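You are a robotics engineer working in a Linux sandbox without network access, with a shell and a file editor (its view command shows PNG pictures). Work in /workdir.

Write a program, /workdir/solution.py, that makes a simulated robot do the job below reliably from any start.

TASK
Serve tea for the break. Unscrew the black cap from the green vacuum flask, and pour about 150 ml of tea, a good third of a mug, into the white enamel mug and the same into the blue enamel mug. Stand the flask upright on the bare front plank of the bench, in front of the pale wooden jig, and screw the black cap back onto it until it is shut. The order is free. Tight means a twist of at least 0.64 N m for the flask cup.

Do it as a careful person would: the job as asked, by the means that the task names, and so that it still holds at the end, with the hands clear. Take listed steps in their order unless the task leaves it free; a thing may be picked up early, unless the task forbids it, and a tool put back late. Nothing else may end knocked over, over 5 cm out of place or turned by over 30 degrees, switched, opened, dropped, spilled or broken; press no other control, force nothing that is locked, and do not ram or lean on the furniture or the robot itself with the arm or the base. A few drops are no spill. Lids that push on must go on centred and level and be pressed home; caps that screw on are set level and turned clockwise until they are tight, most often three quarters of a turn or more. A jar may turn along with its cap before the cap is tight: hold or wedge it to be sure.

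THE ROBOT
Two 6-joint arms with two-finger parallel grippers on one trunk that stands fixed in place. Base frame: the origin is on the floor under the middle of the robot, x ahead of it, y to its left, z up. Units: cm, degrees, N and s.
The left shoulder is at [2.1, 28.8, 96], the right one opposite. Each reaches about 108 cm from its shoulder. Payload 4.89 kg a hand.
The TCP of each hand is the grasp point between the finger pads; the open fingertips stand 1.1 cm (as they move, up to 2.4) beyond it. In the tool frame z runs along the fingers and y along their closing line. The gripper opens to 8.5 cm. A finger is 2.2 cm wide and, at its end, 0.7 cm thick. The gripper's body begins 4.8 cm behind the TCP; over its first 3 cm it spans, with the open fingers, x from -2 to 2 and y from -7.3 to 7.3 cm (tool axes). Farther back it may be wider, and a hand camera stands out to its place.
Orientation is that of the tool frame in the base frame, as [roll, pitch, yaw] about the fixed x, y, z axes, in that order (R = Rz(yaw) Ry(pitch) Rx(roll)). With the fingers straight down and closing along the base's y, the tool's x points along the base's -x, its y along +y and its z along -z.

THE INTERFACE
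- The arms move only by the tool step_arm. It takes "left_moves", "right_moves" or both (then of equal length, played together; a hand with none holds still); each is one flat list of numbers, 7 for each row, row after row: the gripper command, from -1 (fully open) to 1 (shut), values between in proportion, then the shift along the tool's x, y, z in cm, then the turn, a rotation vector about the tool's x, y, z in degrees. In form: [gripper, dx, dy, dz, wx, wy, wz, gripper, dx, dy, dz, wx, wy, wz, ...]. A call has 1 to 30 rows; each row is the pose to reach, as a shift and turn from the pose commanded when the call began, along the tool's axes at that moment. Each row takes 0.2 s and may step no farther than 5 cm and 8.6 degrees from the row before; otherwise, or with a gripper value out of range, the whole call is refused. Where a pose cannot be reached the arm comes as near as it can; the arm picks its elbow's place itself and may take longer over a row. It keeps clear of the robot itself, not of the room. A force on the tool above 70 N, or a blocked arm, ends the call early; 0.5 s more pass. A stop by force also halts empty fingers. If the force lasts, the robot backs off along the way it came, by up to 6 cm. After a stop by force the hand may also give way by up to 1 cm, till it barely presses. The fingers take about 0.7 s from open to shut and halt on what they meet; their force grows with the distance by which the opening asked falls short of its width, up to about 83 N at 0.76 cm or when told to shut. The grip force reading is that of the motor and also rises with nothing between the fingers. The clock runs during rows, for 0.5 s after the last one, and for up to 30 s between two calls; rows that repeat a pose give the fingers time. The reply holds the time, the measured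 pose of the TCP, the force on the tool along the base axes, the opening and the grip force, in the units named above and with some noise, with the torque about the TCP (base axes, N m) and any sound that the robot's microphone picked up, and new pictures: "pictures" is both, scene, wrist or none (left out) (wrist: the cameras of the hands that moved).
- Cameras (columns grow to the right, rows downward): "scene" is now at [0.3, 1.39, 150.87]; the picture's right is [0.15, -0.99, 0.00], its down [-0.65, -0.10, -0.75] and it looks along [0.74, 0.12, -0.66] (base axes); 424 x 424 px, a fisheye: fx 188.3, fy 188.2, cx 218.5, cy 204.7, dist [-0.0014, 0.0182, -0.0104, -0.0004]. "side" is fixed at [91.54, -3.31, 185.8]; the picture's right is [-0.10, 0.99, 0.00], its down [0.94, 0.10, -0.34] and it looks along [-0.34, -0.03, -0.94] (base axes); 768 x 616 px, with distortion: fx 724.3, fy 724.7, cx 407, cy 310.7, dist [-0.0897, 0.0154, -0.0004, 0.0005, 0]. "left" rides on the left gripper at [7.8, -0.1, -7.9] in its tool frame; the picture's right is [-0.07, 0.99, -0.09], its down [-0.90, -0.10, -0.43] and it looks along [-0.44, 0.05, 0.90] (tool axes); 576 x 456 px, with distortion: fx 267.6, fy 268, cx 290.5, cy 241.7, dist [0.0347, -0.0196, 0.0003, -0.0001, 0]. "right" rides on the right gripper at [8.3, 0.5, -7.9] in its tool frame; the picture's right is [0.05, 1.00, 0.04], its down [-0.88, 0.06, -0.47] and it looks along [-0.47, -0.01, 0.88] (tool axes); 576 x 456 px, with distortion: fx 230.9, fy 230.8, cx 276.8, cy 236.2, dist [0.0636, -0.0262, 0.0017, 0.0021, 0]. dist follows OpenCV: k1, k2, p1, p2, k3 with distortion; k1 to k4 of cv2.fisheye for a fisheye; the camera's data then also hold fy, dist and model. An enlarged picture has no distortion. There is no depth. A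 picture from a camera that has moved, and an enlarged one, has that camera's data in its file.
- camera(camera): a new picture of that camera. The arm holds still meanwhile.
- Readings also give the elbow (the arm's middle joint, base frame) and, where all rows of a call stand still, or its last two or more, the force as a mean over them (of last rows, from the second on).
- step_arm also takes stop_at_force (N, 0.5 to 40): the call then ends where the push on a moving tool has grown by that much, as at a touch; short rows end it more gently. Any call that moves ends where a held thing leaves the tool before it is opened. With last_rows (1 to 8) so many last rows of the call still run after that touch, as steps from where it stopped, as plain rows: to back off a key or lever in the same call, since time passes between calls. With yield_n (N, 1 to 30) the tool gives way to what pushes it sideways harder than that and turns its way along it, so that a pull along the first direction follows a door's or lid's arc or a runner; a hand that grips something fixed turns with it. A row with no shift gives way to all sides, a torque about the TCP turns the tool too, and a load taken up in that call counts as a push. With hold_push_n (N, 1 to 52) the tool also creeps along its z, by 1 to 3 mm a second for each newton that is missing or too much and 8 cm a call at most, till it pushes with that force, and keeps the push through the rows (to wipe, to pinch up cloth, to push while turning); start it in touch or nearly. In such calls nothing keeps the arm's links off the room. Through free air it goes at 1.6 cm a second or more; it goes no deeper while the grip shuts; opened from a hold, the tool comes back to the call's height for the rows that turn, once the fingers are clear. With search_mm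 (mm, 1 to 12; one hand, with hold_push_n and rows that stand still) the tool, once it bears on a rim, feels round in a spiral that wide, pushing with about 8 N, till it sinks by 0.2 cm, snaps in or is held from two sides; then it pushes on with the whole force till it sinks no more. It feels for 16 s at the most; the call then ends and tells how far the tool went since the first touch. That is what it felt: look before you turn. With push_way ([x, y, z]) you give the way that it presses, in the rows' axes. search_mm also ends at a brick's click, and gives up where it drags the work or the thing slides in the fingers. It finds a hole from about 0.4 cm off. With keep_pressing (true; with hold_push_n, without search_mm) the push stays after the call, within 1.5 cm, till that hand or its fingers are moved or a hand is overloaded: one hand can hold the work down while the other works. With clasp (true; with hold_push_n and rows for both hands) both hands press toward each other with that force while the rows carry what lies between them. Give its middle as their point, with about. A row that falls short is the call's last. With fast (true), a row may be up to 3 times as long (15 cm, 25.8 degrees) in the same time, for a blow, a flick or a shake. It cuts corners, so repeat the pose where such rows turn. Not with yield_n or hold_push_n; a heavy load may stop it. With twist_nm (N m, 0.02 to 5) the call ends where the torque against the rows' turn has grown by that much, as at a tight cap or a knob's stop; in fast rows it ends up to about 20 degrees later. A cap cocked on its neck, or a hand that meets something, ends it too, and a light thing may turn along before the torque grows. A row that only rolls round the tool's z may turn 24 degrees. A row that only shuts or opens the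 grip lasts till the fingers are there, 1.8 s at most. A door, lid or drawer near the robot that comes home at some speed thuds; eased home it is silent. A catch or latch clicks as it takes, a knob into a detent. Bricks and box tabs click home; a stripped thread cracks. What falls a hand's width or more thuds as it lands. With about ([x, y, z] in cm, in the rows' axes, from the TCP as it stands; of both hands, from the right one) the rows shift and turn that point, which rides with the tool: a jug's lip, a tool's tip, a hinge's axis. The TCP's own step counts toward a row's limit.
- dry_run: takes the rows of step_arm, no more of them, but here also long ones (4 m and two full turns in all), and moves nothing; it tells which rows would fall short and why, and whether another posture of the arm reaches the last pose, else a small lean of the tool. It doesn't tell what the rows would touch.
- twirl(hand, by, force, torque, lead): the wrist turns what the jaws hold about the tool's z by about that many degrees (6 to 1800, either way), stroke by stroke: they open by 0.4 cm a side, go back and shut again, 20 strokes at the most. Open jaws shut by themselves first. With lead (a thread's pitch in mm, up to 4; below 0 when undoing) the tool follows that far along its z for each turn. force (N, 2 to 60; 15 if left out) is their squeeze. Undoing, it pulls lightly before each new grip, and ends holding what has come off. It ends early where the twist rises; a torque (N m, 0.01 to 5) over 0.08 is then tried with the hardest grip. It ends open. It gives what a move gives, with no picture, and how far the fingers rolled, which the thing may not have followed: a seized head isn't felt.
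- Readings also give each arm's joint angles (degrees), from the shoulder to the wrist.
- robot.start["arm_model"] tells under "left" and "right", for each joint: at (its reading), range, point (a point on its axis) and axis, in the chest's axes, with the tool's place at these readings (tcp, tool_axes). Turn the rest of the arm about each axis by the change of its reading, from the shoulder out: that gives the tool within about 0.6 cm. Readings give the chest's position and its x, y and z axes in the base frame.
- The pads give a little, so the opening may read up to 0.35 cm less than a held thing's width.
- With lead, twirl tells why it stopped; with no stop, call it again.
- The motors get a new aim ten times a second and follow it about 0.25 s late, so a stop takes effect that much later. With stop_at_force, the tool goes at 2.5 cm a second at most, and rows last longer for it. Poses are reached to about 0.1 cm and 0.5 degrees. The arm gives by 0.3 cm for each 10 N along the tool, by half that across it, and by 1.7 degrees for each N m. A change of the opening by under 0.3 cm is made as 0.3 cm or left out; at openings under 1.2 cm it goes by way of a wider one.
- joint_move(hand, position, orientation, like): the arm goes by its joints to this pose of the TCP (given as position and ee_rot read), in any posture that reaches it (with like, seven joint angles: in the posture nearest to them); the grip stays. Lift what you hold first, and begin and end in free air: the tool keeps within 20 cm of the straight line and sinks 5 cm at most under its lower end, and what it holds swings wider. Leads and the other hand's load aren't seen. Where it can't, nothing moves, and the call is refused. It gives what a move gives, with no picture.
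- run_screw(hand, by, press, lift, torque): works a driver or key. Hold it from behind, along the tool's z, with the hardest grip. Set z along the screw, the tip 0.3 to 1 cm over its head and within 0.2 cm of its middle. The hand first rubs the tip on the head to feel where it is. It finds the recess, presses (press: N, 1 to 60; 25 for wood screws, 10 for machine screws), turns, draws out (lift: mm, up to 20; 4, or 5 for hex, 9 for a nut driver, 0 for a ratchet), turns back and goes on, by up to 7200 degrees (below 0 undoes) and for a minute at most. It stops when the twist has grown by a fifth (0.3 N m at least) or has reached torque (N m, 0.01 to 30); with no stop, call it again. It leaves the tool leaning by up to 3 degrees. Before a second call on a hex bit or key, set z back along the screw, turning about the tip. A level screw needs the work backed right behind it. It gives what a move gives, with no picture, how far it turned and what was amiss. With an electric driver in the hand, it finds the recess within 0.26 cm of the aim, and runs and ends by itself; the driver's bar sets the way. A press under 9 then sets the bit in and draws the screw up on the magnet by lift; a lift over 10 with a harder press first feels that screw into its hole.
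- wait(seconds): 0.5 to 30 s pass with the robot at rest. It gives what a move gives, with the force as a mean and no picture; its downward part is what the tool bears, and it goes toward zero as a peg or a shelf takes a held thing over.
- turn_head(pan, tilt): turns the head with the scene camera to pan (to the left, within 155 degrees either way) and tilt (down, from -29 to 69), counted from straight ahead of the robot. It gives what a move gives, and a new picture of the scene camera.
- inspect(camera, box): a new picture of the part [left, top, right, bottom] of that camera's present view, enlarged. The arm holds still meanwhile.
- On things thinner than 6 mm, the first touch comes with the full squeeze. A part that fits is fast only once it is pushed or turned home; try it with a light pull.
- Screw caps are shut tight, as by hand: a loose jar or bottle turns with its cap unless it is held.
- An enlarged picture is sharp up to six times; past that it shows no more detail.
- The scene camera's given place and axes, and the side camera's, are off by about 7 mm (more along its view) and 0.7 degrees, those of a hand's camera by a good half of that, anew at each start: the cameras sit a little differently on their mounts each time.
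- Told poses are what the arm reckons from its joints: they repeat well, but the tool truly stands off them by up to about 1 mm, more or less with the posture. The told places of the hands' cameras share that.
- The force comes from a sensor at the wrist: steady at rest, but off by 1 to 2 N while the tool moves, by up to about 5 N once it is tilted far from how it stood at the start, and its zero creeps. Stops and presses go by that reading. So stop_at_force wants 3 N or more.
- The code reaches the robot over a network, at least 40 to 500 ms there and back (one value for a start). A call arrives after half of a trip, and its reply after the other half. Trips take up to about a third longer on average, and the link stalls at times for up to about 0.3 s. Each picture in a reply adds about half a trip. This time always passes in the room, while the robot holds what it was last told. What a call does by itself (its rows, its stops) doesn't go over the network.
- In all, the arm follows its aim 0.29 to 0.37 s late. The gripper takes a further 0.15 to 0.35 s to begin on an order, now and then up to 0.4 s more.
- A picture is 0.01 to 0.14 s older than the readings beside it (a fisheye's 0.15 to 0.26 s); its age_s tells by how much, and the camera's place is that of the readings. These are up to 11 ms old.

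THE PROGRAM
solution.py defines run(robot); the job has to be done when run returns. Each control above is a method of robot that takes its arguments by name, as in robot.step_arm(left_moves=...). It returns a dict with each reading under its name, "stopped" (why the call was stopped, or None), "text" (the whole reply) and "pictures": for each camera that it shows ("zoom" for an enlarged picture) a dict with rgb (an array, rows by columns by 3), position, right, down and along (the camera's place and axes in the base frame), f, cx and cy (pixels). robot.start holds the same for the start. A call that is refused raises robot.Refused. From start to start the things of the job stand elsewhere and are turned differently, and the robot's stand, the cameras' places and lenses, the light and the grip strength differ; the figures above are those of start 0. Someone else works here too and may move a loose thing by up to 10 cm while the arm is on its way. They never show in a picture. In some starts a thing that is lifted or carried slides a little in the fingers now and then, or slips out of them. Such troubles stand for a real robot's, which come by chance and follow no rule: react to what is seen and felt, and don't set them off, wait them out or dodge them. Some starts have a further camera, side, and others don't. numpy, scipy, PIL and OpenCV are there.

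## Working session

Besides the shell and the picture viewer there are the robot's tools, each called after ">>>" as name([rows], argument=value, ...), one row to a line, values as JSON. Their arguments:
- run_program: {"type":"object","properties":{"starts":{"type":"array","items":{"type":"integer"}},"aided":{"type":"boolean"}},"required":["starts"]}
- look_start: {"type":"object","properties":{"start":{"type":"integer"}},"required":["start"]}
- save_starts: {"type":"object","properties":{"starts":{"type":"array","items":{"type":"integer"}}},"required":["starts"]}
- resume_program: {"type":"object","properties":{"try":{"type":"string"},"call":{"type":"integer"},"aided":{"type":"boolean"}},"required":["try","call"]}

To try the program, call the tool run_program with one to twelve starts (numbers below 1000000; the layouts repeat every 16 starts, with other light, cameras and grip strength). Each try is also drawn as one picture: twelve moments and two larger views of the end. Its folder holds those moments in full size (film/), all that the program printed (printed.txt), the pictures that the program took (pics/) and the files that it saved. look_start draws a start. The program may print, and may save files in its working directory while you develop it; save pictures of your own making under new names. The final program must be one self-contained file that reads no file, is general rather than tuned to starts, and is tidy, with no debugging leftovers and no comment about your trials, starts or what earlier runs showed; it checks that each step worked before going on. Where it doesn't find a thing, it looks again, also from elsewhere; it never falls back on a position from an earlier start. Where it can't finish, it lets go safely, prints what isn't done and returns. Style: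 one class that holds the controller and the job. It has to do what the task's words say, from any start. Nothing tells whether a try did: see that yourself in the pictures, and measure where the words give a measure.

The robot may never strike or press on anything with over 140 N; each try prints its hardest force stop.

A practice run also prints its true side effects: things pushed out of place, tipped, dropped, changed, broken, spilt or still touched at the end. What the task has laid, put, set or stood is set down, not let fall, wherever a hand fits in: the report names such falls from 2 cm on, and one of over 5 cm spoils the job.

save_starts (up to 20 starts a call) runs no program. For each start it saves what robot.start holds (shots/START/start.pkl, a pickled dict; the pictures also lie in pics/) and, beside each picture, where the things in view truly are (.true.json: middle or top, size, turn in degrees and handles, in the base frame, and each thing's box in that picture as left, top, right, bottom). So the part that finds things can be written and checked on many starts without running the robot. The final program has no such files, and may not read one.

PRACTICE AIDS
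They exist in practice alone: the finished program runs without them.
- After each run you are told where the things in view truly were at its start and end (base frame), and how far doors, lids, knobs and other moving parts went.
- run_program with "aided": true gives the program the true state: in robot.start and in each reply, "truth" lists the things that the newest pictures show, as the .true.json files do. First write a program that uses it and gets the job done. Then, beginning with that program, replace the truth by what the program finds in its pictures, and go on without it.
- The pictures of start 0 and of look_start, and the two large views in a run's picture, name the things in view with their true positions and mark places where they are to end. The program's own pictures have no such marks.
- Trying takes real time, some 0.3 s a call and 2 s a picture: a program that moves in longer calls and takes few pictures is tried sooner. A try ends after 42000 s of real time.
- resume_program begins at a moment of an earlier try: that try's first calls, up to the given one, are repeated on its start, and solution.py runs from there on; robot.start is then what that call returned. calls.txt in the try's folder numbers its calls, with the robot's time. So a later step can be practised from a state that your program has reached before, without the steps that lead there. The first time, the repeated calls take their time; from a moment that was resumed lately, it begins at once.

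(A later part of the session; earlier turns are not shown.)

```bash
cd /workdir/dev; wc -l tea.py; ls -la; sed -n 1,420p tea.py
```

```text
979 tea.py
total 911264
drwxr-xr-x 2 agent agent      4096 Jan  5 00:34 .
drwxr-xr-x 7 agent agent      4096 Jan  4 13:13 ..
-rw-r--r-- 1 agent agent      1507 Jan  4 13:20 a6.py
-rw-r--r-- 1 agent agent      2453 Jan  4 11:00 base.py
-rw-r--r-- 1 agent agent       994 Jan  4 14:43 c1.py
-rw-r--r-- 1 agent agent        64 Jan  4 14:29 d1.py
-rw-r--r-- 1 agent agent       743 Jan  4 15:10 d2.py
-rw-r--r-- 1 agent agent      1372 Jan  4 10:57 e1.py
-rw-r--r-- 1 agent agent       980 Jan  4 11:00 e2.py
-rw-r--r-- 1 agent agent      1823 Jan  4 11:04 e3.py
-rw-r--r-- 1 agent agent       915 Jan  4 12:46 e4.py
-rw-r--r-- 1 agent agent      2885 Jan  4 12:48 e5.py
-rw-r--r-- 1 agent agent      3050 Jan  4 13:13 e6.py
-rw-r--r-- 1 agent agent       316 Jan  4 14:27 ed.py
-rw-r--r-- 1 agent agent      2305 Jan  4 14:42 ev.py
-rw-r--r-- 1 agent agent       600 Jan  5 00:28 g1.py
-rw-r--r-- 1 agent agent       699 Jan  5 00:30 h0.py
-rw-r--r-- 1 agent agent      1329 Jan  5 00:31 h1.py
-rw-r--r-- 1 agent agent      1034 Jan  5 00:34 h2.py
-rw-r--r-- 1 agent agent 594503584 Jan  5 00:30 hand.pkl
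-rw-r--r-- 1 agent agent      1527 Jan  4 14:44 inhand.py
-rw-r--r-- 1 agent agent      2182 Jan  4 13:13 lab.py
-rw-r--r-- 1 agent agent       916 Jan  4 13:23 lay.py
-rw-r--r-- 1 agent agent       649 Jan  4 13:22 ld.py
-rw-r--r-- 1 agent agent       776 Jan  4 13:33 logtail.py
-rw-r--r-- 1 agent agent    733979 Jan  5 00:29 m1.png
-rw-r--r-- 1 agent agent   2189095 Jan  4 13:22 m2.png
-rw-r--r-- 1 agent agent       740 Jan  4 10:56 mont.py
-rw-r--r-- 1 agent agent      1693 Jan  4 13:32 p1.py
-rw-r--r-- 1 agent agent      1029 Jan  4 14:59 r1.py
-rw-r--r-- 1 agent agent      1446 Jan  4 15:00 r2.py
-rw-r--r-- 1 agent agent       550 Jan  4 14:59 r3.py
-rw-r--r-- 1 agent agent      1020 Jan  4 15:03 res.py
-rw-r--r-- 1 agent agent 335266302 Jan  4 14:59 rims.pkl
-rw-r--r-- 1 agent agent      1047 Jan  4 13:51 show.py
-rw-r--r-- 1 agent agent      1152 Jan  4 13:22 t1.py
-rw-r--r-- 1 agent agent       698 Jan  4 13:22 t2.py
-rw-r--r-- 1 agent agent       611 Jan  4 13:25 t3.py
-rw-r--r-- 1 agent agent       328 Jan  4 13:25 t4.py
-rw-r--r-- 1 agent agent      1856 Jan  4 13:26 t5.py
-rw-r--r-- 1 agent agent      1069 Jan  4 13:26 t6.py
-rw-r--r-- 1 agent agent      1454 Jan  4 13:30 t7.py
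-rw-r--r-- 1 agent agent      2000 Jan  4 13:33 t8.py
-rw-r--r-- 1 agent agent     45791 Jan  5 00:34 tea.py
-rw-r--r-- 1 agent agent     37637 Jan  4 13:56 tea_v1.py
-rw-r--r-- 1 agent agent     41380 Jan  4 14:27 tea_v2.py
-rw-r--r-- 1 agent agent     42521 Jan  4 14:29 tea_v3.py
-rw-r--r-- 1 agent agent     44746 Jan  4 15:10 tea_v4.py
-rw-r--r-- 1 agent agent       621 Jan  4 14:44 v1.py
-rw-r--r-- 1 agent agent      1429 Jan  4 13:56 v2.py
-rw-r--r-- 1 agent agent      1039 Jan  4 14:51 v3.py
-rw-r--r-- 1 agent agent      1089 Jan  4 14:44 v4.py
-rw-r--r-- 1 agent agent       511 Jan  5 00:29 v5.py
-rw-r--r-- 1 agent agent      2886 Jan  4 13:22 vis.py
-rw-r--r-- 1 agent agent      2246 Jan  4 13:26 vis2.py
-rw-r--r-- 1 agent agent       621 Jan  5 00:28 w1.py
-rw-r--r-- 1 agent agent       510 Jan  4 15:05 x1.py
-rw-r--r-- 1 agent agent       495 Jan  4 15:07 x2.py
"""Serve tea: open the vacuum flask, pour two mugs, cap the flask and stand it on the plank.

One hand, the holder, grips the flask from the side and pours; the other, the capper, works
the cap from above. Units are cm, degrees, N, N m, s and ml. Poses are 4 x 4 matrices in the
base frame; a flask's pose has its origin in the middle of the foot and z along its axis.
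"""
import math

import cv2
import numpy as np
from numpy.linalg import inv, norm
from scipy import ndimage
from scipy.optimize import least_squares
from scipy.spatial import ConvexHull
from scipy.spatial.transform import Rotation

AHEAD, LEFT, UP = np.eye(3)
SIDE = {"left": 1, "right": -1}
OTHER = {"left": "right", "right": "left"}

# The arm: the wrist's sideways offset and links, and the stretch with bent and straight elbow.
WRIST_OFFSET, WRIST_LINK, TOOL_LENGTH = 13.4, 10.0, 24.2
EASY_STRETCH, FULL_STRETCH = 79.3, 81.5
GRIPPER = np.array([(a * x, b * y, z) for x, y, z in ((1.3, 5.3, 2.2), (2.2, 7.5, -3), (3, 7.5, -6))
                    for a in (-1, 1) for b in (-1, 1)])

# The flask's parts as (height, radius) rings about its axis, and the mug.
BODY = [(1.35, 3.74), (18.95, 3.8), (19.25, 3.65)]
NECK = [(15.0, 2.73), (25.3, 2.73)]
CAP = [(19.9, 3.73), (26.5, 3.73)]
LIP_HEIGHT, LIP_RADIUS = NECK[1]
FOOT_RADIUS, CAP_SEAT = 3.8, CAP[0][0]
MUG_HEIGHT, MUG_DEPTH, RIM_RADIUS, WALL_RADIUS = 8.0, 7.6, 4.3, 4.05
PLANK_THICKNESS = 2.8

# The tea that stays in the flask when it is held at each tilt for a few seconds.
TILTS = (66, 81.8, 83.9, 86.5, 87.8, 89.3, 91.4, 94.2, 98, 108)
KEPT = (620, 350, 296, 214, 166, 125, 72, 25, 9, 0)

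# How the job is done.
SERVING, ENOUGH, UNSEEN, AMPLE = 150.0, 135.0, 25.0, 440.0
TIGHT, LEAD = 0.64, 0.3
GRIP_HEIGHT, GRIP_PITCH = 13.0, 5.0
CAP_GRIP_HEIGHT, CAP_LIFT, CAP_TURN = 23.0, 9.5, 290.0
HOVER, MUG_ROOM, PARK_HEIGHT = 1.6, 14.0, 130.0
LOOK_TILT, LOOK_TURN, DRY_TILT = 25.0, 30.0, TILTS[0]


# ---------------------------------------------------------------- geometry

def heading(angle):
    return np.array([math.cos(math.radians(angle)), math.sin(math.radians(angle)), 0.0])


def bearing(vector):
    return math.degrees(math.atan2(vector[1], vector[0]))


def circle(count):
    return np.array([heading(360 * k / count) for k in range(count)])


def shift(vector):
    pose = np.eye(4)
    pose[:3, 3] = vector
    return pose


def turn(axis, angle):
    pose = np.eye(4)
    pose[:3, :3] = Rotation.from_rotvec(np.radians(angle) * axis).as_matrix()
    return pose


def place(pose):
    return pose[:3, 3]


def carried(pose, points):
    """Points of a thing in the base frame, when the thing is in this pose."""
    return points @ pose[:3, :3].T + place(pose)


def lathe(rings):
    return np.concatenate([circle(36) * radius + UP * height for height, radius in rings])


def rotvec(pose):
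    return np.degrees(Rotation.from_matrix(pose[:3, :3]).as_rotvec())


def pointing(pitch):
    """A tool whose fingers point ahead and down by pitch, with its camera on top."""
    return turn(LEFT, 90 + pitch) @ turn(UP, 180)


def apart(point, start, end=None):
    """Level distance of a point from another one, or from a stretch."""
    offset = (point - start)[:2]
    if end is not None:
        way = (end - start)[:2]
        offset = offset - way * np.clip(offset @ way / (way @ way + 1e-9), 0, 1)
    return float(norm(offset))


def displacement(flask, other):
    """How far two poses of the flask differ, at the grip or at the lip."""
    return max(norm((flask - other) @ [0, 0, height, 1]) for height in (GRIP_HEIGHT, LIP_HEIGHT))


def eased(steps):
    """Shares of a way that start and end softly and never grow by over 1 / steps."""
    count = max(1, math.ceil(steps * math.pi / 2))
    return (1 - np.cos(np.linspace(0, math.pi, count + 1)[1:])) / 2


def glide(*poses, stride=4.0):
    """Small steps along the straight ways from each of these poses to the next."""
    legs = [(start, place(end) - place(start), rotvec(inv(start) @ end))
            for start, end in zip(poses, poses[1:])]
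    lengths = [max(norm(way) / stride, norm(twist) / 7.5, 1e-3) for _, way, twist in legs]
    ends, path = np.cumsum(lengths), []
    for done in eased(ends[-1]) * ends[-1]:
        leg = np.searchsorted(ends, done - 1e-6)
        (start, way, twist), share = legs[leg], 1 - (ends[leg] - done) / lengths[leg]
        path.append(shift(way * share) @ start @ turn(twist, share))
    return path


def brimming(tea):
    """The tilt at which the flask keeps just this much tea."""
    return np.interp(tea, KEPT[::-1], TILTS[::-1])


def pour_pose(mug, toward, tilt):
    """The flask tilted toward a mug: its foot skims the bench and its lip ends over the middle.

    While nearly upright it is also turned about its axis, so that the holder's camera sees the mug.
    """
    cos, sin = heading(tilt)[:2]
    height = max(MUG_HEIGHT + 1.5 + 5 * max(cos, 0),
                 HOVER + LIP_HEIGHT * cos + (FOOT_RADIUS - LIP_RADIUS) * sin)
    distance = np.interp(tilt, [0, LOOK_TILT, 60], [MUG_ROOM + 0.5, 21, 23])
    short = max(0.3, distance - LIP_HEIGHT * sin - LIP_RADIUS * cos)
    look = LOOK_TURN * np.interp(tilt, [LOOK_TILT, DRY_TILT], [1, 0])
    return (shift(mug) @ turn(UP, toward) @ shift([-short, 0, height]) @ turn(LEFT, tilt)
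            @ shift([-LIP_RADIUS, 0, -LIP_HEIGHT]) @ turn(UP, -np.sign(toward) * (90 - look)))


# ---------------------------------------------------------------- vision

def camera_axes(picture):
    return np.array([picture["right"], picture["down"], picture["along"]])


def project(picture, points):
    seen = (points - picture["position"]) @ camera_axes(picture).T
    x, y = (seen[..., k] / np.maximum(seen[..., 2], 1e-3) for k in (0, 1))
    k = picture.get("dist")
    if picture.get("model") == "fisheye":
        radius = np.hypot(x, y) + 1e-9
        angle = np.arctan(radius)
        scale = angle * np.polyval([*k[3::-1], 1], angle ** 2) / radius
        x, y = x * scale, y * scale
    elif k is not None:
        square = x * x + y * y
        scale = np.polyval([k[4], k[1], k[0], 1], np.minimum(square, 3))
        x, y = (x * scale + 2 * k[2] * x * y + k[3] * (square + 2 * x * x),
                y * scale + 2 * k[3] * x * y + k[2] * (square + 2 * y * y))
    return np.stack([picture["f"] * x + picture["cx"],
                     picture.get("fy", picture["f"]) * y + picture["cy"]], -1)


def unproject(picture, pixels):
    """Pixels as points on the camera's undistorted plane at distance 1."""
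    lens = np.array([[picture["f"], 0, picture["cx"]],
                     [0, picture.get("fy", picture["f"]), picture["cy"]], [0, 0, 1.0]])
    model = cv2.fisheye if picture.get("model") == "fisheye" else cv2
    dist = np.asarray(picture.get("dist", np.zeros(5)), float)
    return model.undistortPoints(np.ascontiguousarray(pixels[:, None]), lens, dist)[:, 0]


def sample(image, pixels):
    """The image at a grid of pixels; not a number outside it."""
    pixels = np.clip(pixels, -9, 9999).astype(np.float32)
    return cv2.remap(image.astype(np.float32), pixels[..., 0], pixels[..., 1], cv2.INTER_LINEAR,
                     borderValue=(math.nan,) * 3)


def shade(picture, points):
    """Log brightness at a grid of points in the room."""
    return np.log(sample(picture["rgb"][..., :2].mean(2), project(picture, points)) + 12)


def greenness(rgb):
    return (rgb[..., 1] - np.maximum(rgb[..., 0], rgb[..., 2])) / (rgb[..., 1] + 10)


def green_outline(picture):
    """Outline of the largest green patch, on the camera's plane, or None."""
    rgb = cv2.GaussianBlur(picture["rgb"].astype(np.float32), (0, 0), 0.8)
    cast = rgb[greenness(rgb) < 0.1].mean(0)
    green = greenness(rgb * cast.mean() / cast)
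    labels, count = ndimage.label(ndimage.binary_opening(green > 0.2, iterations=2))
    sizes = np.bincount(labels.ravel())[1:]
    if not count or sizes.max() < 150:
        return None
    core = labels == sizes.argmax() + 1
    patches = ndimage.binary_opening(green > 0.35 * np.median(green[core]), iterations=2)
    labels = ndimage.label(cv2.morphologyEx(np.uint8(patches), cv2.MORPH_CLOSE, np.ones((5, 5))))[0]
    patch = np.uint8(labels == np.bincount(labels[core]).argmax())
    contours = cv2.findContours(patch, cv2.RETR_EXTERNAL, cv2.CHAIN_APPROX_NONE)[0]
    pixels = max(contours, key=len)[:, 0].astype(float)
    outward = ndimage.gaussian_filter1d(pixels, 4, axis=0, order=1, mode="wrap")[:, ::-1] * [-1, 1]
    outward /= norm(outward, axis=1, keepdims=True) + 1e-9
    steps = np.arange(-1.5, 2.5 + 0.012 * math.sqrt(patch.sum()), 0.25)
    colours = sample(rgb, pixels[:, None] + steps[:, None] * outward[:, None])
    jumps = norm(colours[:, 4:] - colours[:, :-4], axis=2)
    pixels = (pixels + steps[2 + jumps.argmax(1), None] * outward)[np.isfinite(jumps).all(1)]
    return unproject(picture, pixels[::1 + len(pixels) // 300]) if len(pixels) > 30 else None


def outline_gaps(picture, outline, flask, capped, body=BODY):
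    """Pixels by which an outline lies outside the flask's green."""
    def outside(rings):
        seen = (carried(flask, lathe(rings)) - picture["position"]) @ camera_axes(picture).T
        sides = ConvexHull(seen[:, :2] / np.maximum(seen[:, 2:], 0.3)).equations
        return (outline @ sides[:, :2].T + sides[:, 2]).max(1) * picture["f"]

    gaps = np.minimum(outside(body), outside(NECK))
    return np.maximum(gaps, -outside(CAP)) if capped else gaps


def robust_fit(gaps, guess, tolerance):
    """The values near guess that close most of the gaps, and the share of gaps that they close."""
    change = np.zeros(len(guess))
    for scale in (3 * tolerance, tolerance / 2):
        change = least_squares(lambda change: gaps(guess + change), change,
                               loss="cauchy", f_scale=scale, max_nfev=20).x
    return guess + change, np.mean(np.abs(gaps(guess + change)) < tolerance)


def find_flask(picture, capped, *guesses):
    """The foot of the flask where it stands upright in the picture, or None."""
    outline = green_outline(picture)
    if outline is None:
        return None
    rays = np.c_[outline, np.ones(len(outline))] @ camera_axes(picture)
    right, left = np.percentile([bearing(ray) for ray in rays], [5, 95])
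    distance = BODY[0][1] / heading((left - right) / 2)[1]
    slope = np.max(rays[:, 2] / norm(rays[:, :2], axis=1))
    top = picture["position"] + distance * (heading((left + right) / 2) + slope * UP)
    fits = [robust_fit(lambda foot: outline_gaps(picture, outline, shift(foot), capped), guess, 2)
            for guess in (top - UP * (BODY[2][0] if capped else LIP_HEIGHT), *guesses)]
    foot, share = max(fits, key=lambda fit: fit[1])
    return foot if share > 0.45 else None


def find_held_flask(picture, tool, capped):
    """The pose of a flask between the pads, where it may have slid and swivelled, or None."""
    def seated(values):
        x, y, height, swivel = values
        return (tool @ inv(pointing(GRIP_PITCH)) @ shift([x, y, 0]) @ turn(LEFT, swivel)
                @ shift(-UP * height))

    def gaps(values):
        footless = [(-30, BODY[0][1]), *BODY[1:]]
        return outline_gaps(picture, outline, seated(values), capped, footless)

    outline = green_outline(picture)
    if outline is None:
        return None
    for swivels, count, needed in (([0], 1, 0.55), (range(-32, 33, 4), 6, 0.33)):
        guesses = [(0, 0, height, swivel) for height in np.arange(10, 20, 0.5) for swivel in swivels]
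        guesses.sort(key=lambda guess: np.log1p(gaps(guess) ** 2 / 25).sum())
        fits = [least_squares(gaps, guess, loss="cauchy", max_nfev=25) for guess in guesses[:count]]
        # Shadows and fingers may cut into the green, but nothing adds to it.
        fit = max(fits, key=lambda fit: np.sum(np.abs(fit.fun) < 2) - np.sum(fit.fun > 2))
        if np.mean(np.abs(fit.fun) < 2) > needed:
            return seated(fit.x)
    return None


def without(picture, *solids):
    """The picture with these solids, each given by its corners, blanked out."""
    rgb = picture["rgb"].astype(np.float32)
    for corners in solids:
        pixels = np.clip(project(picture, corners), -9999, 9999).astype(np.int32)
        cv2.fillConvexPoly(rgb, cv2.convexHull(pixels), (math.nan,) * 3)
    return {**picture, "rgb": rgb}


def find_rims(picture, middle, reach):
    """Scores and middles of mug rims (dark rings, white within) around middle, the best first.

    The farther from middle a rim lies, the more of it has to be in view.
    """
    cell, border = 0.15, 34
    x, y = np.mgrid[-reach - 5:reach + 5:cell, -reach - 5:reach + 5:cell]
    points = middle + np.stack([x, y, 0 * x], -1)
    top, size = shade(picture, points), len(x) - 2 * border

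    def beside(offset):
        row, column = border + np.round(offset[:2] / cell).astype(int)
        return top[row:row + size, column:column + size]

    spokes = []
    for way in circle(40):
        ring = np.minimum(beside(way * (RIM_RADIUS - 0.08)), beside(way * (RIM_RADIUS + 0.08)))
        inner, outer = (np.clip((beside(way * radius) - ring) / 0.35, -0.3, 1)
                        for radius in (RIM_RADIUS - 0.45, RIM_RADIUS + 0.45))
        spokes.append(0.6 * inner + 0.4 * outer)
    needed = np.interp(np.hypot(x, y)[border:-border, border:-border], [2, 3], [10, 28])
    score = np.nansum(spokes, 0) / np.maximum(np.isfinite(spokes).sum(0), needed)
    peaks = np.argwhere((score == ndimage.maximum_filter(score, 140)) & (score > 0.42))
    return sorted(((score[i, j], points[i + border, j + border]) for i, j in peaks), key=lambda p: -p[0])


def fit_rim(picture, middle):
    """The exact middle of a rim that lies near the given one."""
    ways, radii = circle(90), RIM_RADIUS + np.arange(-0.8, 0.81, 0.05)
    spokes = ndimage.gaussian_filter1d(shade(picture, middle + ways[:, None] * radii[:, None]), 1.2)
    darkness = np.nan_to_num(np.minimum(spokes[:, :-12], spokes[:, 12:]) - spokes[:, 6:-6])
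    ring = (ways * radii[6 + darkness.argmax(1), None])[darkness.max(1) > 0.12, :2]

    def gaps(values):
        return np.r_[norm(ring - values[:2], axis=1) - RIM_RADIUS - values[2], values[2]]

    values = robust_fit(gaps, np.zeros(3), 0.1)[0]
    return middle + [values[0], values[1], 0]


def tea_volume(picture, rim):
    """The tea in a mug, from where its far wall turns from white to brown; 0 if none shows."""
    away = bearing(rim - picture["position"])
    ways, depths = np.array([heading(away + a) for a in range(-30, 31, 2)]), np.arange(0.3, 7.6, 0.05)
    points = rim + ways[:, None] * WALL_RADIUS - depths[:, None] * UP
    sights = picture["position"] - points
    crossings = points + sights * (depths / sights[..., 2])[..., None]
    wall = sample(picture["rgb"], project(picture, points))
    wall[norm(crossings - rim, axis=2) > WALL_RADIUS] = math.nan
    wall = ndimage.gaussian_filter1d(wall, 1, axis=1)
    brown = (wall[..., 0] - wall[..., 2]) / (wall[..., 0] + wall[..., 2] + 10)
    levels = []
    for browning, blue in zip(np.nan_to_num(brown[:, 10:] - brown[:, :-10]), wall[..., 2]):
        if browning.max() > 0.12:
            drop = np.nan_to_num(blue[3:-7] - blue[7:-3]) * (browning > browning.max() / 2)
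            levels.append(MUG_DEPTH - depths[5 + drop.argmax()])
    return math.pi * WALL_RADIUS ** 2 * np.median(levels) if len(levels) > 8 else 0.0


def find_front_edge(picture, foot):
    """A point on the front edge of the plank on which foot stands, and the way inward from it."""
    depth, along = np.mgrid[-34:-1:0.25, -45:45:1.0]
    underside = foot - UP * PLANK_THICKNESS
    options = []
    for angle in np.arange(-20, 20.1, 0.5):
        strip = shade(picture, underside + depth[..., None] * heading(angle)
                      + along[..., None] * heading(angle + 90))
        jumps = np.nan_to_num(np.clip(strip[4:] - strip[:-4], 0, 1)).mean(1)
        options.append((jumps.max(), angle, depth[2 + jumps.argmax(), 0]))
    jump, angle, offset = max(options)
    return (foot + offset * heading(angle), heading(angle)) if jump > 0.25 else None


# ---------------------------------------------------------------- controller and job

class TeaServer:
    def __init__(self, robot):
        self.robot = robot
        self.now = robot.start
        self.grip = {"left": -1, "right": -1}
        chest = np.array(self.now["chest axes"]).T
        self.bases = {hand: self.now["chest position"] + chest @ self.now["arm_model"][hand]["point"][0]
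                      for hand in SIDE}
        self.holder = self.capper = None
        self.camera_error = None            # of the holder's camera, in its tool's axes
        self.foot = None                    # where the flask last stood
        self.mugs = {}                      # the middles of their feet, under "left" and "right"
        self.edge = self.inward = None      # the plank's front edge
        self.hold = None                    # the holder's pose in the frame of the held flask
        self.secure = False                 # whether the flask is held just as it was gripped
        self.leaning = None                 # pour_pose's arguments while the flask is tilted
        self.tea = AMPLE                    # the most that the flask is taken to hold
        self.capped = True                  # whether the cap is on the neck
        self.resting = False                # whether the capper holds it on its place of rest

    # ------------------------------------------------------------ arms

    def call(self, control, **arguments):
        self.now = getattr(self.robot, control)(**arguments)
        return self.now["stopped"]

    def tool(self, hand):
        pose = shift(self.now[f"{hand}_position"])
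        pose[:3, :3] = Rotation.from_euler("xyz", self.now[f"{hand}_ee_rot"], degrees=True).as_matrix()
        return pose

    def follow(self, hand, poses, **options):
        """Take the tool through the poses; returns why it stopped early, if it did."""
        start = self.tool(hand)
        for first in range(0, len(poses), 30):
            part = poses[first:first + 30]
            rows = [[self.grip[hand], *place(step), *rotvec(step)] for step in inv(start) @ part]
            if self.call("step_arm", **{f"{hand}_moves": np.ravel(rows).tolist()}, **options):
                return self.now["stopped"]
            start = part[-1]
        return None

    def move(self, hand, *poses, stride=4.0):
        """Go through these poses in free air, and make sure of being at the last."""
        for route in (poses, poses[-1:], poses[-1:]):
            stopped = self.follow(hand, glide(self.tool(hand), *route, stride=stride))
            if stopped:
                raise RuntimeError(f"the {hand} hand was stopped: {stopped}")
            if norm(place(self.tool(hand)) - place(poses[-1])) < 0.5:
                return
        raise RuntimeError(f"the {hand} hand cannot reach its aim")

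    def probe(self, hand, way, stride=0.5, force=4):
```

```bash
cd /workdir/dev; sed -n 420,979p tea.py
```

```text
    def probe(self, hand, way, stride=0.5, force=4):
        """Go this way gently; tells whether something stopped the hand."""
        shares = np.linspace(0, 1, math.ceil(norm(way) / stride) + 1)[1:]
        poses = [shift(way * share) @ self.tool(hand) for share in shares]
        return bool(self.follow(hand, poses, stop_at_force=force))

    def lower(self, hand, drop):
        """Sink by about this much, the last bit very gently; tells whether something bore the hand."""
        return self.probe(hand, -UP * max(0, drop - 0.5)) or self.probe(hand, -UP * 2.2, 0.15)

    def set_grip(self, hand, grip):
        self.grip[hand] = grip
        self.follow(hand, [self.tool(hand)])

    def park(self, hand):
        """Open a hand that points down, and raise it out of the way and of the head's view."""
        if self.grip[hand] > -1:
            self.set_grip(hand, -1)
        home, start = self.over(np.array([45, 35 * SIDE[hand], 0]), PARK_HEIGHT), self.tool(hand)
        if norm(place(home) - place(start)) > 1:
            self.move(hand, shift(UP * max(0, PARK_HEIGHT - 21 - start[2, 3])) @ start, home)

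    def grips(self, hand):
        """Whether the shut fingers have something as wide as the flask or its cap between them."""
        return 6.2 < self.now[f"{hand}_opening"] < 8.0

    def strain(self, hand, pose):
        """A cost that is 0 while elbow and wrist are well bent in this pose, and grows as they straighten."""
        fingers = pose[:3, 2]
        wrist = place(pose) - TOOL_LENGTH * fingers - self.bases[hand]
        swing = math.degrees(math.asin(WRIST_OFFSET / max(WRIST_OFFSET, norm(wrist[:2]))))
        across = heading(bearing(wrist) + SIDE[hand] * swing + 90)
        link = np.cross(fingers, across) * (1 if hand == self.holder else -1)
        bend = norm(link) + 1e-9
        stretch = norm(np.cross(wrist + WRIST_LINK * link / bend, across))
        if stretch > FULL_STRETCH:
            return math.inf
        return (max(0, stretch - EASY_STRETCH) / 0.4) ** 2 + (max(0, 0.6 - bend) / 0.09) ** 2

    # ------------------------------------------------------------ looking

    def zoom(self, scene, point, half):
        """An enlarged part of the scene picture."""
        u, v = np.clip(project(scene, point), half, len(scene["rgb"]) - half)
        box = [int(u - half), int(v - half), int(u + half), int(v + half)]
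        return self.robot.inspect(camera="scene", box=box)["pictures"]["zoom"]

    def survey(self):
        """Find the flask, the plank's edge and both mugs with the head's camera."""
        for pan, tilt in ((0, 38), (15, 45), (-15, 30)):
            self.call("turn_head", pan=pan, tilt=tilt)
            scene = self.now["pictures"]["scene"]
            wide = self.zoom(scene, np.add(scene["position"], scene["along"]), 120)
            foot = find_flask(wide, self.capped)
            if foot is not None:
                foot = find_flask(self.zoom(scene, foot + UP * GRIP_HEIGHT, 36), self.capped)
            edge = None if foot is None else find_front_edge(wide, foot)
            if edge is None:
                continue
            self.foot, (self.edge, self.inward) = foot, edge
            rims, mugs = [], []
            for y in (-48, -16, 16, 48):
                middle = self.on_plank(14, y) + UP * MUG_HEIGHT
                rims += find_rims(self.zoom(scene, middle, 45), middle, 18)
            for _, rim in sorted(rims, key=lambda found: -found[0]):
                if self.depth(rim) > 0 and all(apart(rim, mug) > 11 for mug in mugs):
                    mugs.append(rim - UP * MUG_HEIGHT)
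            if len(mugs) >= 2:
                self.mugs = dict(zip(("right", "left"), sorted(mugs[:2], key=lambda mug: mug[1])))
                return
        raise RuntimeError("the flask and the two mugs are not all to be seen")

    def snapshot(self):
        """A new picture of the holder's camera, with its place corrected."""
        picture = dict(self.robot.camera(camera=self.holder)["pictures"][self.holder])
        error = np.zeros(3) if self.camera_error is None else self.camera_error
        picture["position"] = picture["position"] + self.tool(self.holder)[:3, :3] @ error
        return picture

    def past_flask(self, picture):
        """What the holder's camera sees beside the gripper and the flask."""
        flask = shift(self.foot) if self.hold is None else self.flask()
        parts = (BODY, CAP if self.capped else NECK)
        return without(picture, carried(self.tool(self.holder), GRIPPER),
                       *(carried(flask, lathe(rings) * 1.02) for rings in parts))

    def watch_mugs(self, picture):
        """Renew the places of the mugs that this picture shows from near by; returns their names."""
        picture, seen = self.past_flask(picture), []
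        for name, mug in self.mugs.items():
            if apart(mug, picture["position"]) < 36 and self.camera_error is not None:
                rims = [rim for score, rim in find_rims(picture, mug + UP * MUG_HEIGHT, 12)
                        if score > 0.66 and apart(rim, mug) < apart(rim, self.mugs[OTHER[name]])]
                if rims:
                    self.mugs[name] = fit_rim(picture, rims[0]) - UP * MUG_HEIGHT
                    seen.append(name)
        return seen

    def sight_flask(self):
        """Renew the place of the standing flask by the holder's camera; returns by how much."""
        picture = self.snapshot()
        foot = find_flask(picture, self.capped, self.foot)
        if foot is None:
            return math.inf
        change, self.foot = apart(foot, self.foot), foot
        for point in (self.edge, *self.mugs.values()):
            point[2] = foot[2]
        self.watch_mugs(picture)
        return change

    def calibrate(self):
        """Learn how the holder's camera sits, from where it sees the flask with the hand swung."""
        axes, feet = [], []
        for swing, roll in ((-18, 20), (0, -20), (18, 20), (0, 0)):
            self.move(self.holder, self.facing(self.foot) @ turn(UP, swing)
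                      @ shift([-7.5, 0, GRIP_HEIGHT + 2]) @ pointing(GRIP_PITCH) @ turn(UP, roll))
            axes.append(np.c_[np.eye(3), -self.tool(self.holder)[:3, :3]])
            feet.append(find_flask(self.snapshot(), self.capped, self.foot))
            if feet[-1] is None or apart(feet[-1], self.foot) > 1.5:
                return
        values, scatter = np.linalg.lstsq(np.vstack(axes), np.hstack(feet), rcond=None)[:2]
        if scatter[0] < 0.2:
            self.camera_error = values[3:]

    def check_hold(self):
        """See how the flask sits in the fingers, and note it if it has slid; returns the picture."""
        picture = self.snapshot()
        seen = find_held_flask(picture, self.tool(self.holder), self.capped)
        if not self.grips(self.holder):
            self.release_flask()
            raise RuntimeError("the flask has slipped out of the fingers")
        if seen is not None and displacement(seen, self.flask()) > 0.6:
            self.hold, self.secure = inv(seen) @ self.tool(self.holder), False
        return picture

    # ------------------------------------------------------------ planning

    def flask(self):
        return self.tool(self.holder) @ inv(self.hold)

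    def tilt(self):
        return math.degrees(math.acos(min(1, self.flask()[2, 2])))

    def depth(self, point):
        """How far a point lies behind the plank's front edge."""
        return (point - self.edge) @ self.inward

    def on_plank(self, depth, y):
        along = np.cross(UP, self.inward)
        point = self.edge + depth * self.inward
        return point + along * (y - point[1]) / along[1]

    def room(self, start, end=None):
        return min(apart(mug, start, end) for mug in self.mugs.values())

    def facing(self, foot):
        """An upright flask with its x along the way that the holder's fingers best point."""
        return shift(foot) @ turn(UP, 0.8 * bearing(foot - self.bases[self.holder]))

    def holder_strain(self, flask):
        hold = shift(UP * GRIP_HEIGHT) @ pointing(GRIP_PITCH) if self.hold is None else self.hold
        return self.strain(self.holder, flask @ hold)

    def passes_mugs(self, start, end):
        """Whether the flask can skim the bench from start to end without nearing a mug."""
        return all(apart(mug, start, end) > min(MUG_ROOM - 1, apart(mug, start) - 0.3)
                   for mug in self.mugs.values())

    def best_spot(self, cost):
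        """The least cost of the places on and just before the plank, and that place."""
        spots = [self.on_plank(depth, y) for depth in range(-6, 15) for y in range(-76, 77, 2)]
        return min(((cost(spot), spot) for spot in spots), key=lambda option: option[0])

    def flask_spot(self, start, for_capping):
        """Cost and place to stand the flask, or to hold it within the capper's reach."""
        def cost(spot):
            if self.room(spot) < MUG_ROOM - 1 or (self.depth(spot) < 7.5 and not for_capping):
                return math.inf
            strain = self.holder_strain(self.facing(spot))
            if for_capping:
                strain += self.strain(self.capper, self.over(spot, CAP_GRIP_HEIGHT + CAP_LIFT))
            return (strain + max(0, 10 - self.depth(spot)) ** 2 / 5 + max(0, MUG_ROOM + 2 - self.room(spot))
                    + 0.05 * apart(spot, start) + (0 if self.passes_mugs(start, spot) else 20))

        return self.best_spot(cost)

    def cap_spot(self):
        """Cost and place to rest the cap: on the capper's side, out of the pouring's way."""
        def cost(spot):
            beyond = SIDE[self.capper] * (spot - self.mugs[self.capper])[1]
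            if self.depth(spot) < 6 or beyond < 19:
                return math.inf
            return (self.strain(self.capper, self.over(spot, CAP_GRIP_HEIGHT + CAP_LIFT))
                    + abs(10 - self.depth(spot)) + 0.1 * abs(beyond - 24))

        return self.best_spot(cost)

    def pour_way(self, name, start):
        """Cost and heading in which to tilt the flask, from between the mugs, toward this one."""
        mug, other = self.mugs[name], self.mugs[OTHER[name]]

        def cost(toward):
            poses = [pour_pose(mug, toward, tilt) for tilt in (0, LOOK_TILT, 35, 45, 55, DRY_TILT, 100)]
            stand, tail = place(poses[0]), place(poses[-1])
            hand = (mug + tail) / 2
            room = min(apart(other, stand, tail), apart(other, hand, hand - 30 * poses[-1][:3, 0]))
            if room < MUG_ROOM - 1.5 or self.depth(tail) > 26:
                return math.inf
            askew = bearing(poses[1][:3, 0]) - bearing(self.facing(stand)[:3, 0])
            return (max(0, 6 - self.depth(stand)) + max(0, MUG_ROOM + 1 - room) + (askew / 30) ** 2
                    + max(map(self.holder_strain, poses)) + (0 if self.passes_mugs(start, stand) else 20))

        return min((cost(toward), toward) for toward in SIDE[name] * np.arange(30, 151, 3))

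    @staticmethod
    def chosen(option, what):
        cost, choice = option
        if cost == math.inf:
            raise RuntimeError(f"there is no reachable {what}")
        return choice

    def choose_hands(self):
        """Give the flask to the hand for which capping and both pours come easier."""
        costs = {}
        for self.holder, self.capper in OTHER.items():
            cost, spot = self.flask_spot(self.foot, for_capping=True)
            costs[self.holder] = (cost + self.cap_spot()[0]
                                  + sum(self.pour_way(name, spot)[0] for name in self.mugs))
        self.holder = self.chosen(min((cost, hand) for hand, cost in costs.items()), "way to do the job")
        self.capper = OTHER[self.holder]

    # ------------------------------------------------------------ the flask

    def take_flask(self):
        """Near the standing flask in steps, looking at each, and grip it."""
        steps = (18, 7.5, 0)
        step = 0
        for _ in range(16):
            grasp = shift([-steps[step], 0, GRIP_HEIGHT + steps[step] / 6]) @ pointing(GRIP_PITCH)
            self.move(self.holder, self.facing(self.foot) @ grasp, stride=1.5 if step == 2 else 4)
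            change = self.sight_flask()
            if step == 1 and change < 2 and self.camera_error is None:
                self.calibrate()
            elif change > (4, 2, 0.7)[step]:
                self.move(self.holder, self.tool(self.holder) @ shift(UP * (steps[step] - steps[0])))
                step = 0
                if change == math.inf:
                    self.look_around()
            elif step < 2:
                step += 1
            else:
                self.set_grip(self.holder, 1)
                if self.grips(self.holder):
                    foot = place(inv(self.tool(self.holder)) @ shift(self.foot)) * [1, 0, 1]
                    self.hold, self.secure = pointing(GRIP_PITCH) @ shift(-foot), True
                    return
                self.set_grip(self.holder, -1)
                step = 0
        raise RuntimeError("the flask could not be gripped")

    def look_around(self):
        """Take the empty holder out of the head's view and find everything anew."""
        self.move(self.holder, shift(UP * 10) @ self.tool(self.holder))
        self.move(self.holder, shift([52, 55 * SIDE[self.holder], self.foot[2] + 25]) @ pointing(GRIP_PITCH))
        self.survey()

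    def guide(self, flasks):
        """Take the flask through these poses, then look; returns the picture."""
        stopped = self.follow(self.holder, [flask @ self.hold for flask in flasks])
        if stopped or displacement(self.flask(), flasks[-1]) > 1:
            self.secure = False
        return self.check_hold()

    def carry(self, goal):
        """Carry the upright flask just above the bench, or over the mugs where they are in the way."""
        start = self.flask()
        height = HOVER if self.passes_mugs(place(start), place(goal)) else MUG_HEIGHT + 3
        lifted, arrived = (shift(UP * (self.foot[2] + height - pose[2, 3])) @ pose for pose in (start, goal))
        if start[2, 3] < lifted[2, 3] - 0.5:
            self.guide(glide(start, lifted, stride=height / 3))
        if self.flask()[2, 3] > lifted[2, 3] - 0.6:
            self.watch_mugs(self.guide(glide(self.flask(), arrived, stride=3)))

    def lean(self, mug, toward, tilt, pause=0):
        """Tilt the flask along its pouring path, after so many rows; returns the picture from there."""
        before = self.tilt()
        self.leaning = (mug, toward) if tilt else None
        path = glide(self.flask(), pour_pose(mug, toward, before), stride=1.5)
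        path += [pour_pose(mug, toward, before + (tilt - before) * share)
                 for share in (*[0] * pause, *eased(abs(tilt - before) / 6))]
        return self.guide(path)

    def bring(self, for_capping):
        spot = self.chosen(self.flask_spot(place(self.flask()), for_capping), "place for the flask")
        self.carry(self.facing(spot))

    def set_down(self):
        """Lower the flask; tells whether it stands upright on the bench."""
        borne = self.lower(self.holder, self.flask()[2, 3] - self.foot[2])
        self.check_hold()
        return borne and self.tilt() < 4 and self.flask()[2, 3] < self.foot[2] + 1.3

    def release_flask(self):
        self.foot = np.r_[place(self.tool(self.holder))[:2], self.foot[2]]
        self.hold, self.leaning, self.secure = None, None, False
        self.set_grip(self.holder, -1)
        self.move(self.holder, self.tool(self.holder) @ shift(UP * -14), stride=2)

    def stand_flask(self, least_depth=FOOT_RADIUS - 1):
        """Stand the flask on the plank, let go and draw back."""
        for _ in range(8):
            if self.leaning:
                self.lean(*self.leaning, 0)
            elif self.tilt() > 4 or self.depth(place(self.flask())) < least_depth:
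                self.bring(for_capping=False)
            elif self.set_down():
                self.release_flask()
                return
        raise RuntimeError("the flask could not be stood on the plank")

    def secure_flask(self):
        """Grip the flask anew, unless it is well held."""
        if not self.secure:
            if self.hold is not None:
                self.stand_flask()
            self.take_flask()

    def present(self):
        """Hold the flask upright where the capper reaches it."""
        for _ in range(6):
            if self.leaning:
                self.lean(*self.leaning, 0)
            self.secure_flask()
            self.bring(for_capping=True)
            self.set_down()
            if self.secure:
                return
        raise RuntimeError("the flask keeps slipping")

    # ------------------------------------------------------------ the cap

    @staticmethod
    def over(point, height, angle=180):
        """The capper pointing down at this height over a point."""
        return shift(point + UP * height) @ turn(UP, angle) @ pointing(90)

    def cap_middle(self):
        """Where the capper grips the cap while that is on the held flask."""
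        return place(self.flask() @ shift(UP * CAP_GRIP_HEIGHT))

    def cap_way(self, middle):
        """The corners of the cap's way, from over the neck and past a mug to its place of rest."""
        spot = self.chosen(self.cap_spot(), "place for the cap")
        way = heading(bearing(spot - middle))
        corners = ((middle, CAP_LIFT), (middle + 11 * way, CAP_LIFT), (spot - 3 * way, 16), (spot, 8.5))
        return [self.over(point, height, CAP_TURN) for point, height in corners]

    def uncap(self):
        """Get the cap, from the flask or from where it has dropped, and rest it on the plank."""
        if self.capped or not self.grips(self.capper):
            self.park(self.capper)
            self.secure_flask()
            self.capped = self.capped or self.sees_cap()
            if self.capped:
                self.present()
                self.unscrew()
            else:
                self.fetch_cap()
        self.rest_cap()

    def sees_cap(self):
        """Whether the cap hides the neck of the held flask."""
        picture = self.snapshot()
        neck = carried(self.flask(), lathe([(21, 1), (22, 1)]))
        return np.median(greenness(sample(picture["rgb"], project(picture, neck[None])))) < 0.1

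    def fetch_cap(self):
        raise RuntimeError("the cap is lost")

    def unscrew(self):
        """Turn the cap stroke by stroke, until it follows a pull."""
        middle, angle = self.cap_middle(), bearing(-self.flask()[:3, 0])
        self.move(self.capper, self.over(middle - AHEAD * 10, 16, angle), self.over(middle, 6, angle))
        if self.probe(self.capper, -UP * 6, force=8):
            raise RuntimeError("the fingers do not go over the cap")
        for twist in (3, 1, 1, 1, 2, 2, 2):
            self.set_grip(self.capper, 1)
            turned = self.over(self.cap_middle(), 0.3, CAP_TURN)
            self.follow(self.capper, glide(self.tool(self.capper), turned), twist_nm=twist)
            self.probe(self.capper, UP * 3, 0.2, force=12)
            if self.tool(self.capper)[2, 3] > self.cap_middle()[2] + 2.7 and self.grips(self.capper):
                self.capped = False
                return
            self.set_grip(self.capper, -1)
            self.move(self.capper, self.over(self.cap_middle(), 0.15, CAP_TURN - 160))
        raise RuntimeError("the cap does not come off")

    def rest_cap(self):
        """Take the held cap from the neck, stand it on the plank, and grip it anew if it has slid."""
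        way, drop = self.cap_way(self.cap_middle()), 8.5 - (CAP_GRIP_HEIGHT - CAP_SEAT)
        self.move(self.capper, *way)
        if not (self.lower(self.capper, drop) and self.grips(self.capper)):
            raise RuntimeError("the cap is lost")
        if self.tool(self.capper)[2, 3] > way[-1][2, 3] - drop + 0.4:
            self.set_grip(self.capper, -1)
            self.move(self.capper, shift(-UP * drop) @ way[-1], stride=1)
            self.set_grip(self.capper, 1)
        self.resting = True

    def seat_cap(self):
        """Bring the cap over the neck and slide it down to the thread."""
        middle, self.resting = self.cap_middle(), False
        way = self.cap_way(middle)
        self.move(self.capper, *way[::-1])
        self.move(self.capper, way[0])
        self.lower(self.capper, CAP_LIFT - 0.5)
        for width in (5, 10, None):
            if self.tool(self.capper)[2, 3] < middle[2] + 4:
                return
            if width and self.grips(self.capper):
                self.follow(self.capper, [self.tool(self.capper)] * 3, hold_push_n=8, search_mm=width)
        raise RuntimeError("the cap does not go over the neck")

    def tighten(self):
        """Let the cap settle, run it down its thread and twist it tight."""
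        self.set_grip(self.capper, -1)
        self.capped = True
        self.move(self.capper, self.over(self.cap_middle(), 0.3, CAP_TURN), stride=1)
        self.set_grip(self.capper, 1)
        stroke = [self.tool(self.capper) @ shift(UP * LEAD * angle / 360) @ turn(UP, angle)
                  for angle in range(8, 233, 8)]
        if self.follow(self.capper, stroke, twist_nm=TIGHT / 2):
            raise RuntimeError("the cap does not run on its thread")
        for torque in (1.5, 1.5, 1.15, 1.15):
            stopped = self.call("twirl", hand=self.capper, by=170, force=60, torque=torque * TIGHT,
                                lead=10 * LEAD)
            if "torque asked" in (stopped or ""):
                return
        raise RuntimeError("the cap does not come tight")

    def recap(self):
        """Set the cap level on the neck and screw it tight."""
        if not self.resting:
            self.uncap()
        self.present()
        self.seat_cap()
        self.tighten()

    # ------------------------------------------------------------ pouring

    def near_mug(self, name):
        """Carry the flask toward where it starts to lean; a long way is halted for a look."""
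        start = place(self.flask())
        toward = self.chosen(self.pour_way(name, start), f"way to pour into the {name} mug")
        leaning = (self.mugs[name], toward)
        stand = pour_pose(*leaning, 0)
        distance = apart(start, place(stand))
        halt = 9 / distance if distance > 14 else 0
        self.carry(shift((start - place(stand)) * halt) @ stand)
        if self.secure and not halt:
            self.leaning = leaning

    def face_mug(self, name):
        """Lean the flask to where the holder's camera looks into the mug; returns that picture."""
        for _ in range(16):
            self.secure_flask()
            mug = self.mugs[name]
            if not self.leaning:
                self.near_mug(name)
            elif apart(mug, self.leaning[0]) > 2.5:
                self.lean(*self.leaning, 0)
            else:
                picture = self.lean(mug, self.leaning[1], LOOK_TILT)
                if self.secure and name not in self.watch_mugs(picture):
                    self.stand_flask()
                    self.look_around()
                elif self.secure and apart(self.mugs[name], mug) < 1.5:
                    return self.past_flask(picture)
        raise RuntimeError(f"the flask could not be brought to the {name} mug")

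    def dose(self, keep):
        """Tilt slowly to where the flask keeps this much, let the rest run out, and tilt back."""
        tilts = np.linspace(self.tilt(), brimming(keep), 29)[1:]
        stopped = self.follow(self.holder, [pour_pose(*self.leaning, tilt) @ self.hold for tilt in tilts])
        if stopped:
            self.secure = False
        else:
            self.tea = keep
        self.lean(*self.leaning, DRY_TILT, pause=0 if stopped else 15)

    def serve(self, name, reserve):
        """Pour into a mug, and top it up until its level is seen to be right.

        The first dose is too small unless the flask is amply filled; after it, its content is known.
        """
        least = 0.0
        for _ in range(8):
            picture = self.face_mug(name)
            volume = max(tea_volume(picture, self.mugs[name] + UP * MUG_HEIGHT), least)
            if volume > ENOUGH:
                print(f"The {name} mug holds about {volume:.0f} ml.")
                return
            if self.tea <= reserve:
                break
            self.lean(self.mugs[name], self.leaning[1], brimming(self.tea) - 3)
            if self.secure:
                self.dose(max(self.tea - (SERVING - volume), reserve))
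                least = UNSEEN
        raise RuntimeError(f"the {name} mug shows only {volume:.0f} ml")

    # ------------------------------------------------------------ the job

    def prepare(self):
        """Look over the bench and bring the holder before the flask."""
        for hand in SIDE:
            self.park(hand)
        self.survey()
        self.choose_hands()
        ready = self.foot + [min(-21, 55 - self.foot[0]), 10 * SIDE[self.holder], 24]
        self.call("joint_move", hand=self.holder, position=ready.tolist(),
                  orientation=[180, GRIP_PITCH - 90, 0], like=[10, 20, 0, 110, 40, -80, 0])

    def leave_flask(self):
        """Stand the flask on the plank for good, and see that it stands there."""
        for _ in range(2):
            if self.hold is not None:
                self.stand_flask(least_depth=7)
            if self.sight_flask() < math.inf and FOOT_RADIUS < self.depth(self.foot) < 22:
                return
            self.take_flask()
        raise RuntimeError("the flask is not seen standing on the plank")

    def attempt(self, step, *arguments):
        """Take a step of the job, anew after any trouble; tells whether it was done."""
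        for _ in range(4):
            try:
                step(*arguments)
                return True
            except (RuntimeError, self.robot.Refused) as error:
                print(f"Trouble: {error}.")
                self.call("wait", seconds=0.5)
        return False

    def run(self):
        done = dict.fromkeys(("uncapping", "left mug", "right mug", "capping", "standing the flask"))
        if self.attempt(self.prepare):
            self.attempt(self.uncap)
            if not self.capped:
                done["uncapping"] = True
                for name, reserve in ((self.holder, SERVING), (self.capper, 0)):
                    done[f"{name} mug"] = self.attempt(self.serve, name, reserve)
                done["capping"] = self.attempt(self.recap)
            self.attempt(self.park, self.capper)
            done["standing the flask"] = self.attempt(self.leave_flask)
        missing = [part for part in done if not done[part]]
        print(f"Not done: {', '.join(missing)}." if missing else "Tea is served.")


def run(robot):
    TeaServer(robot).run()
```

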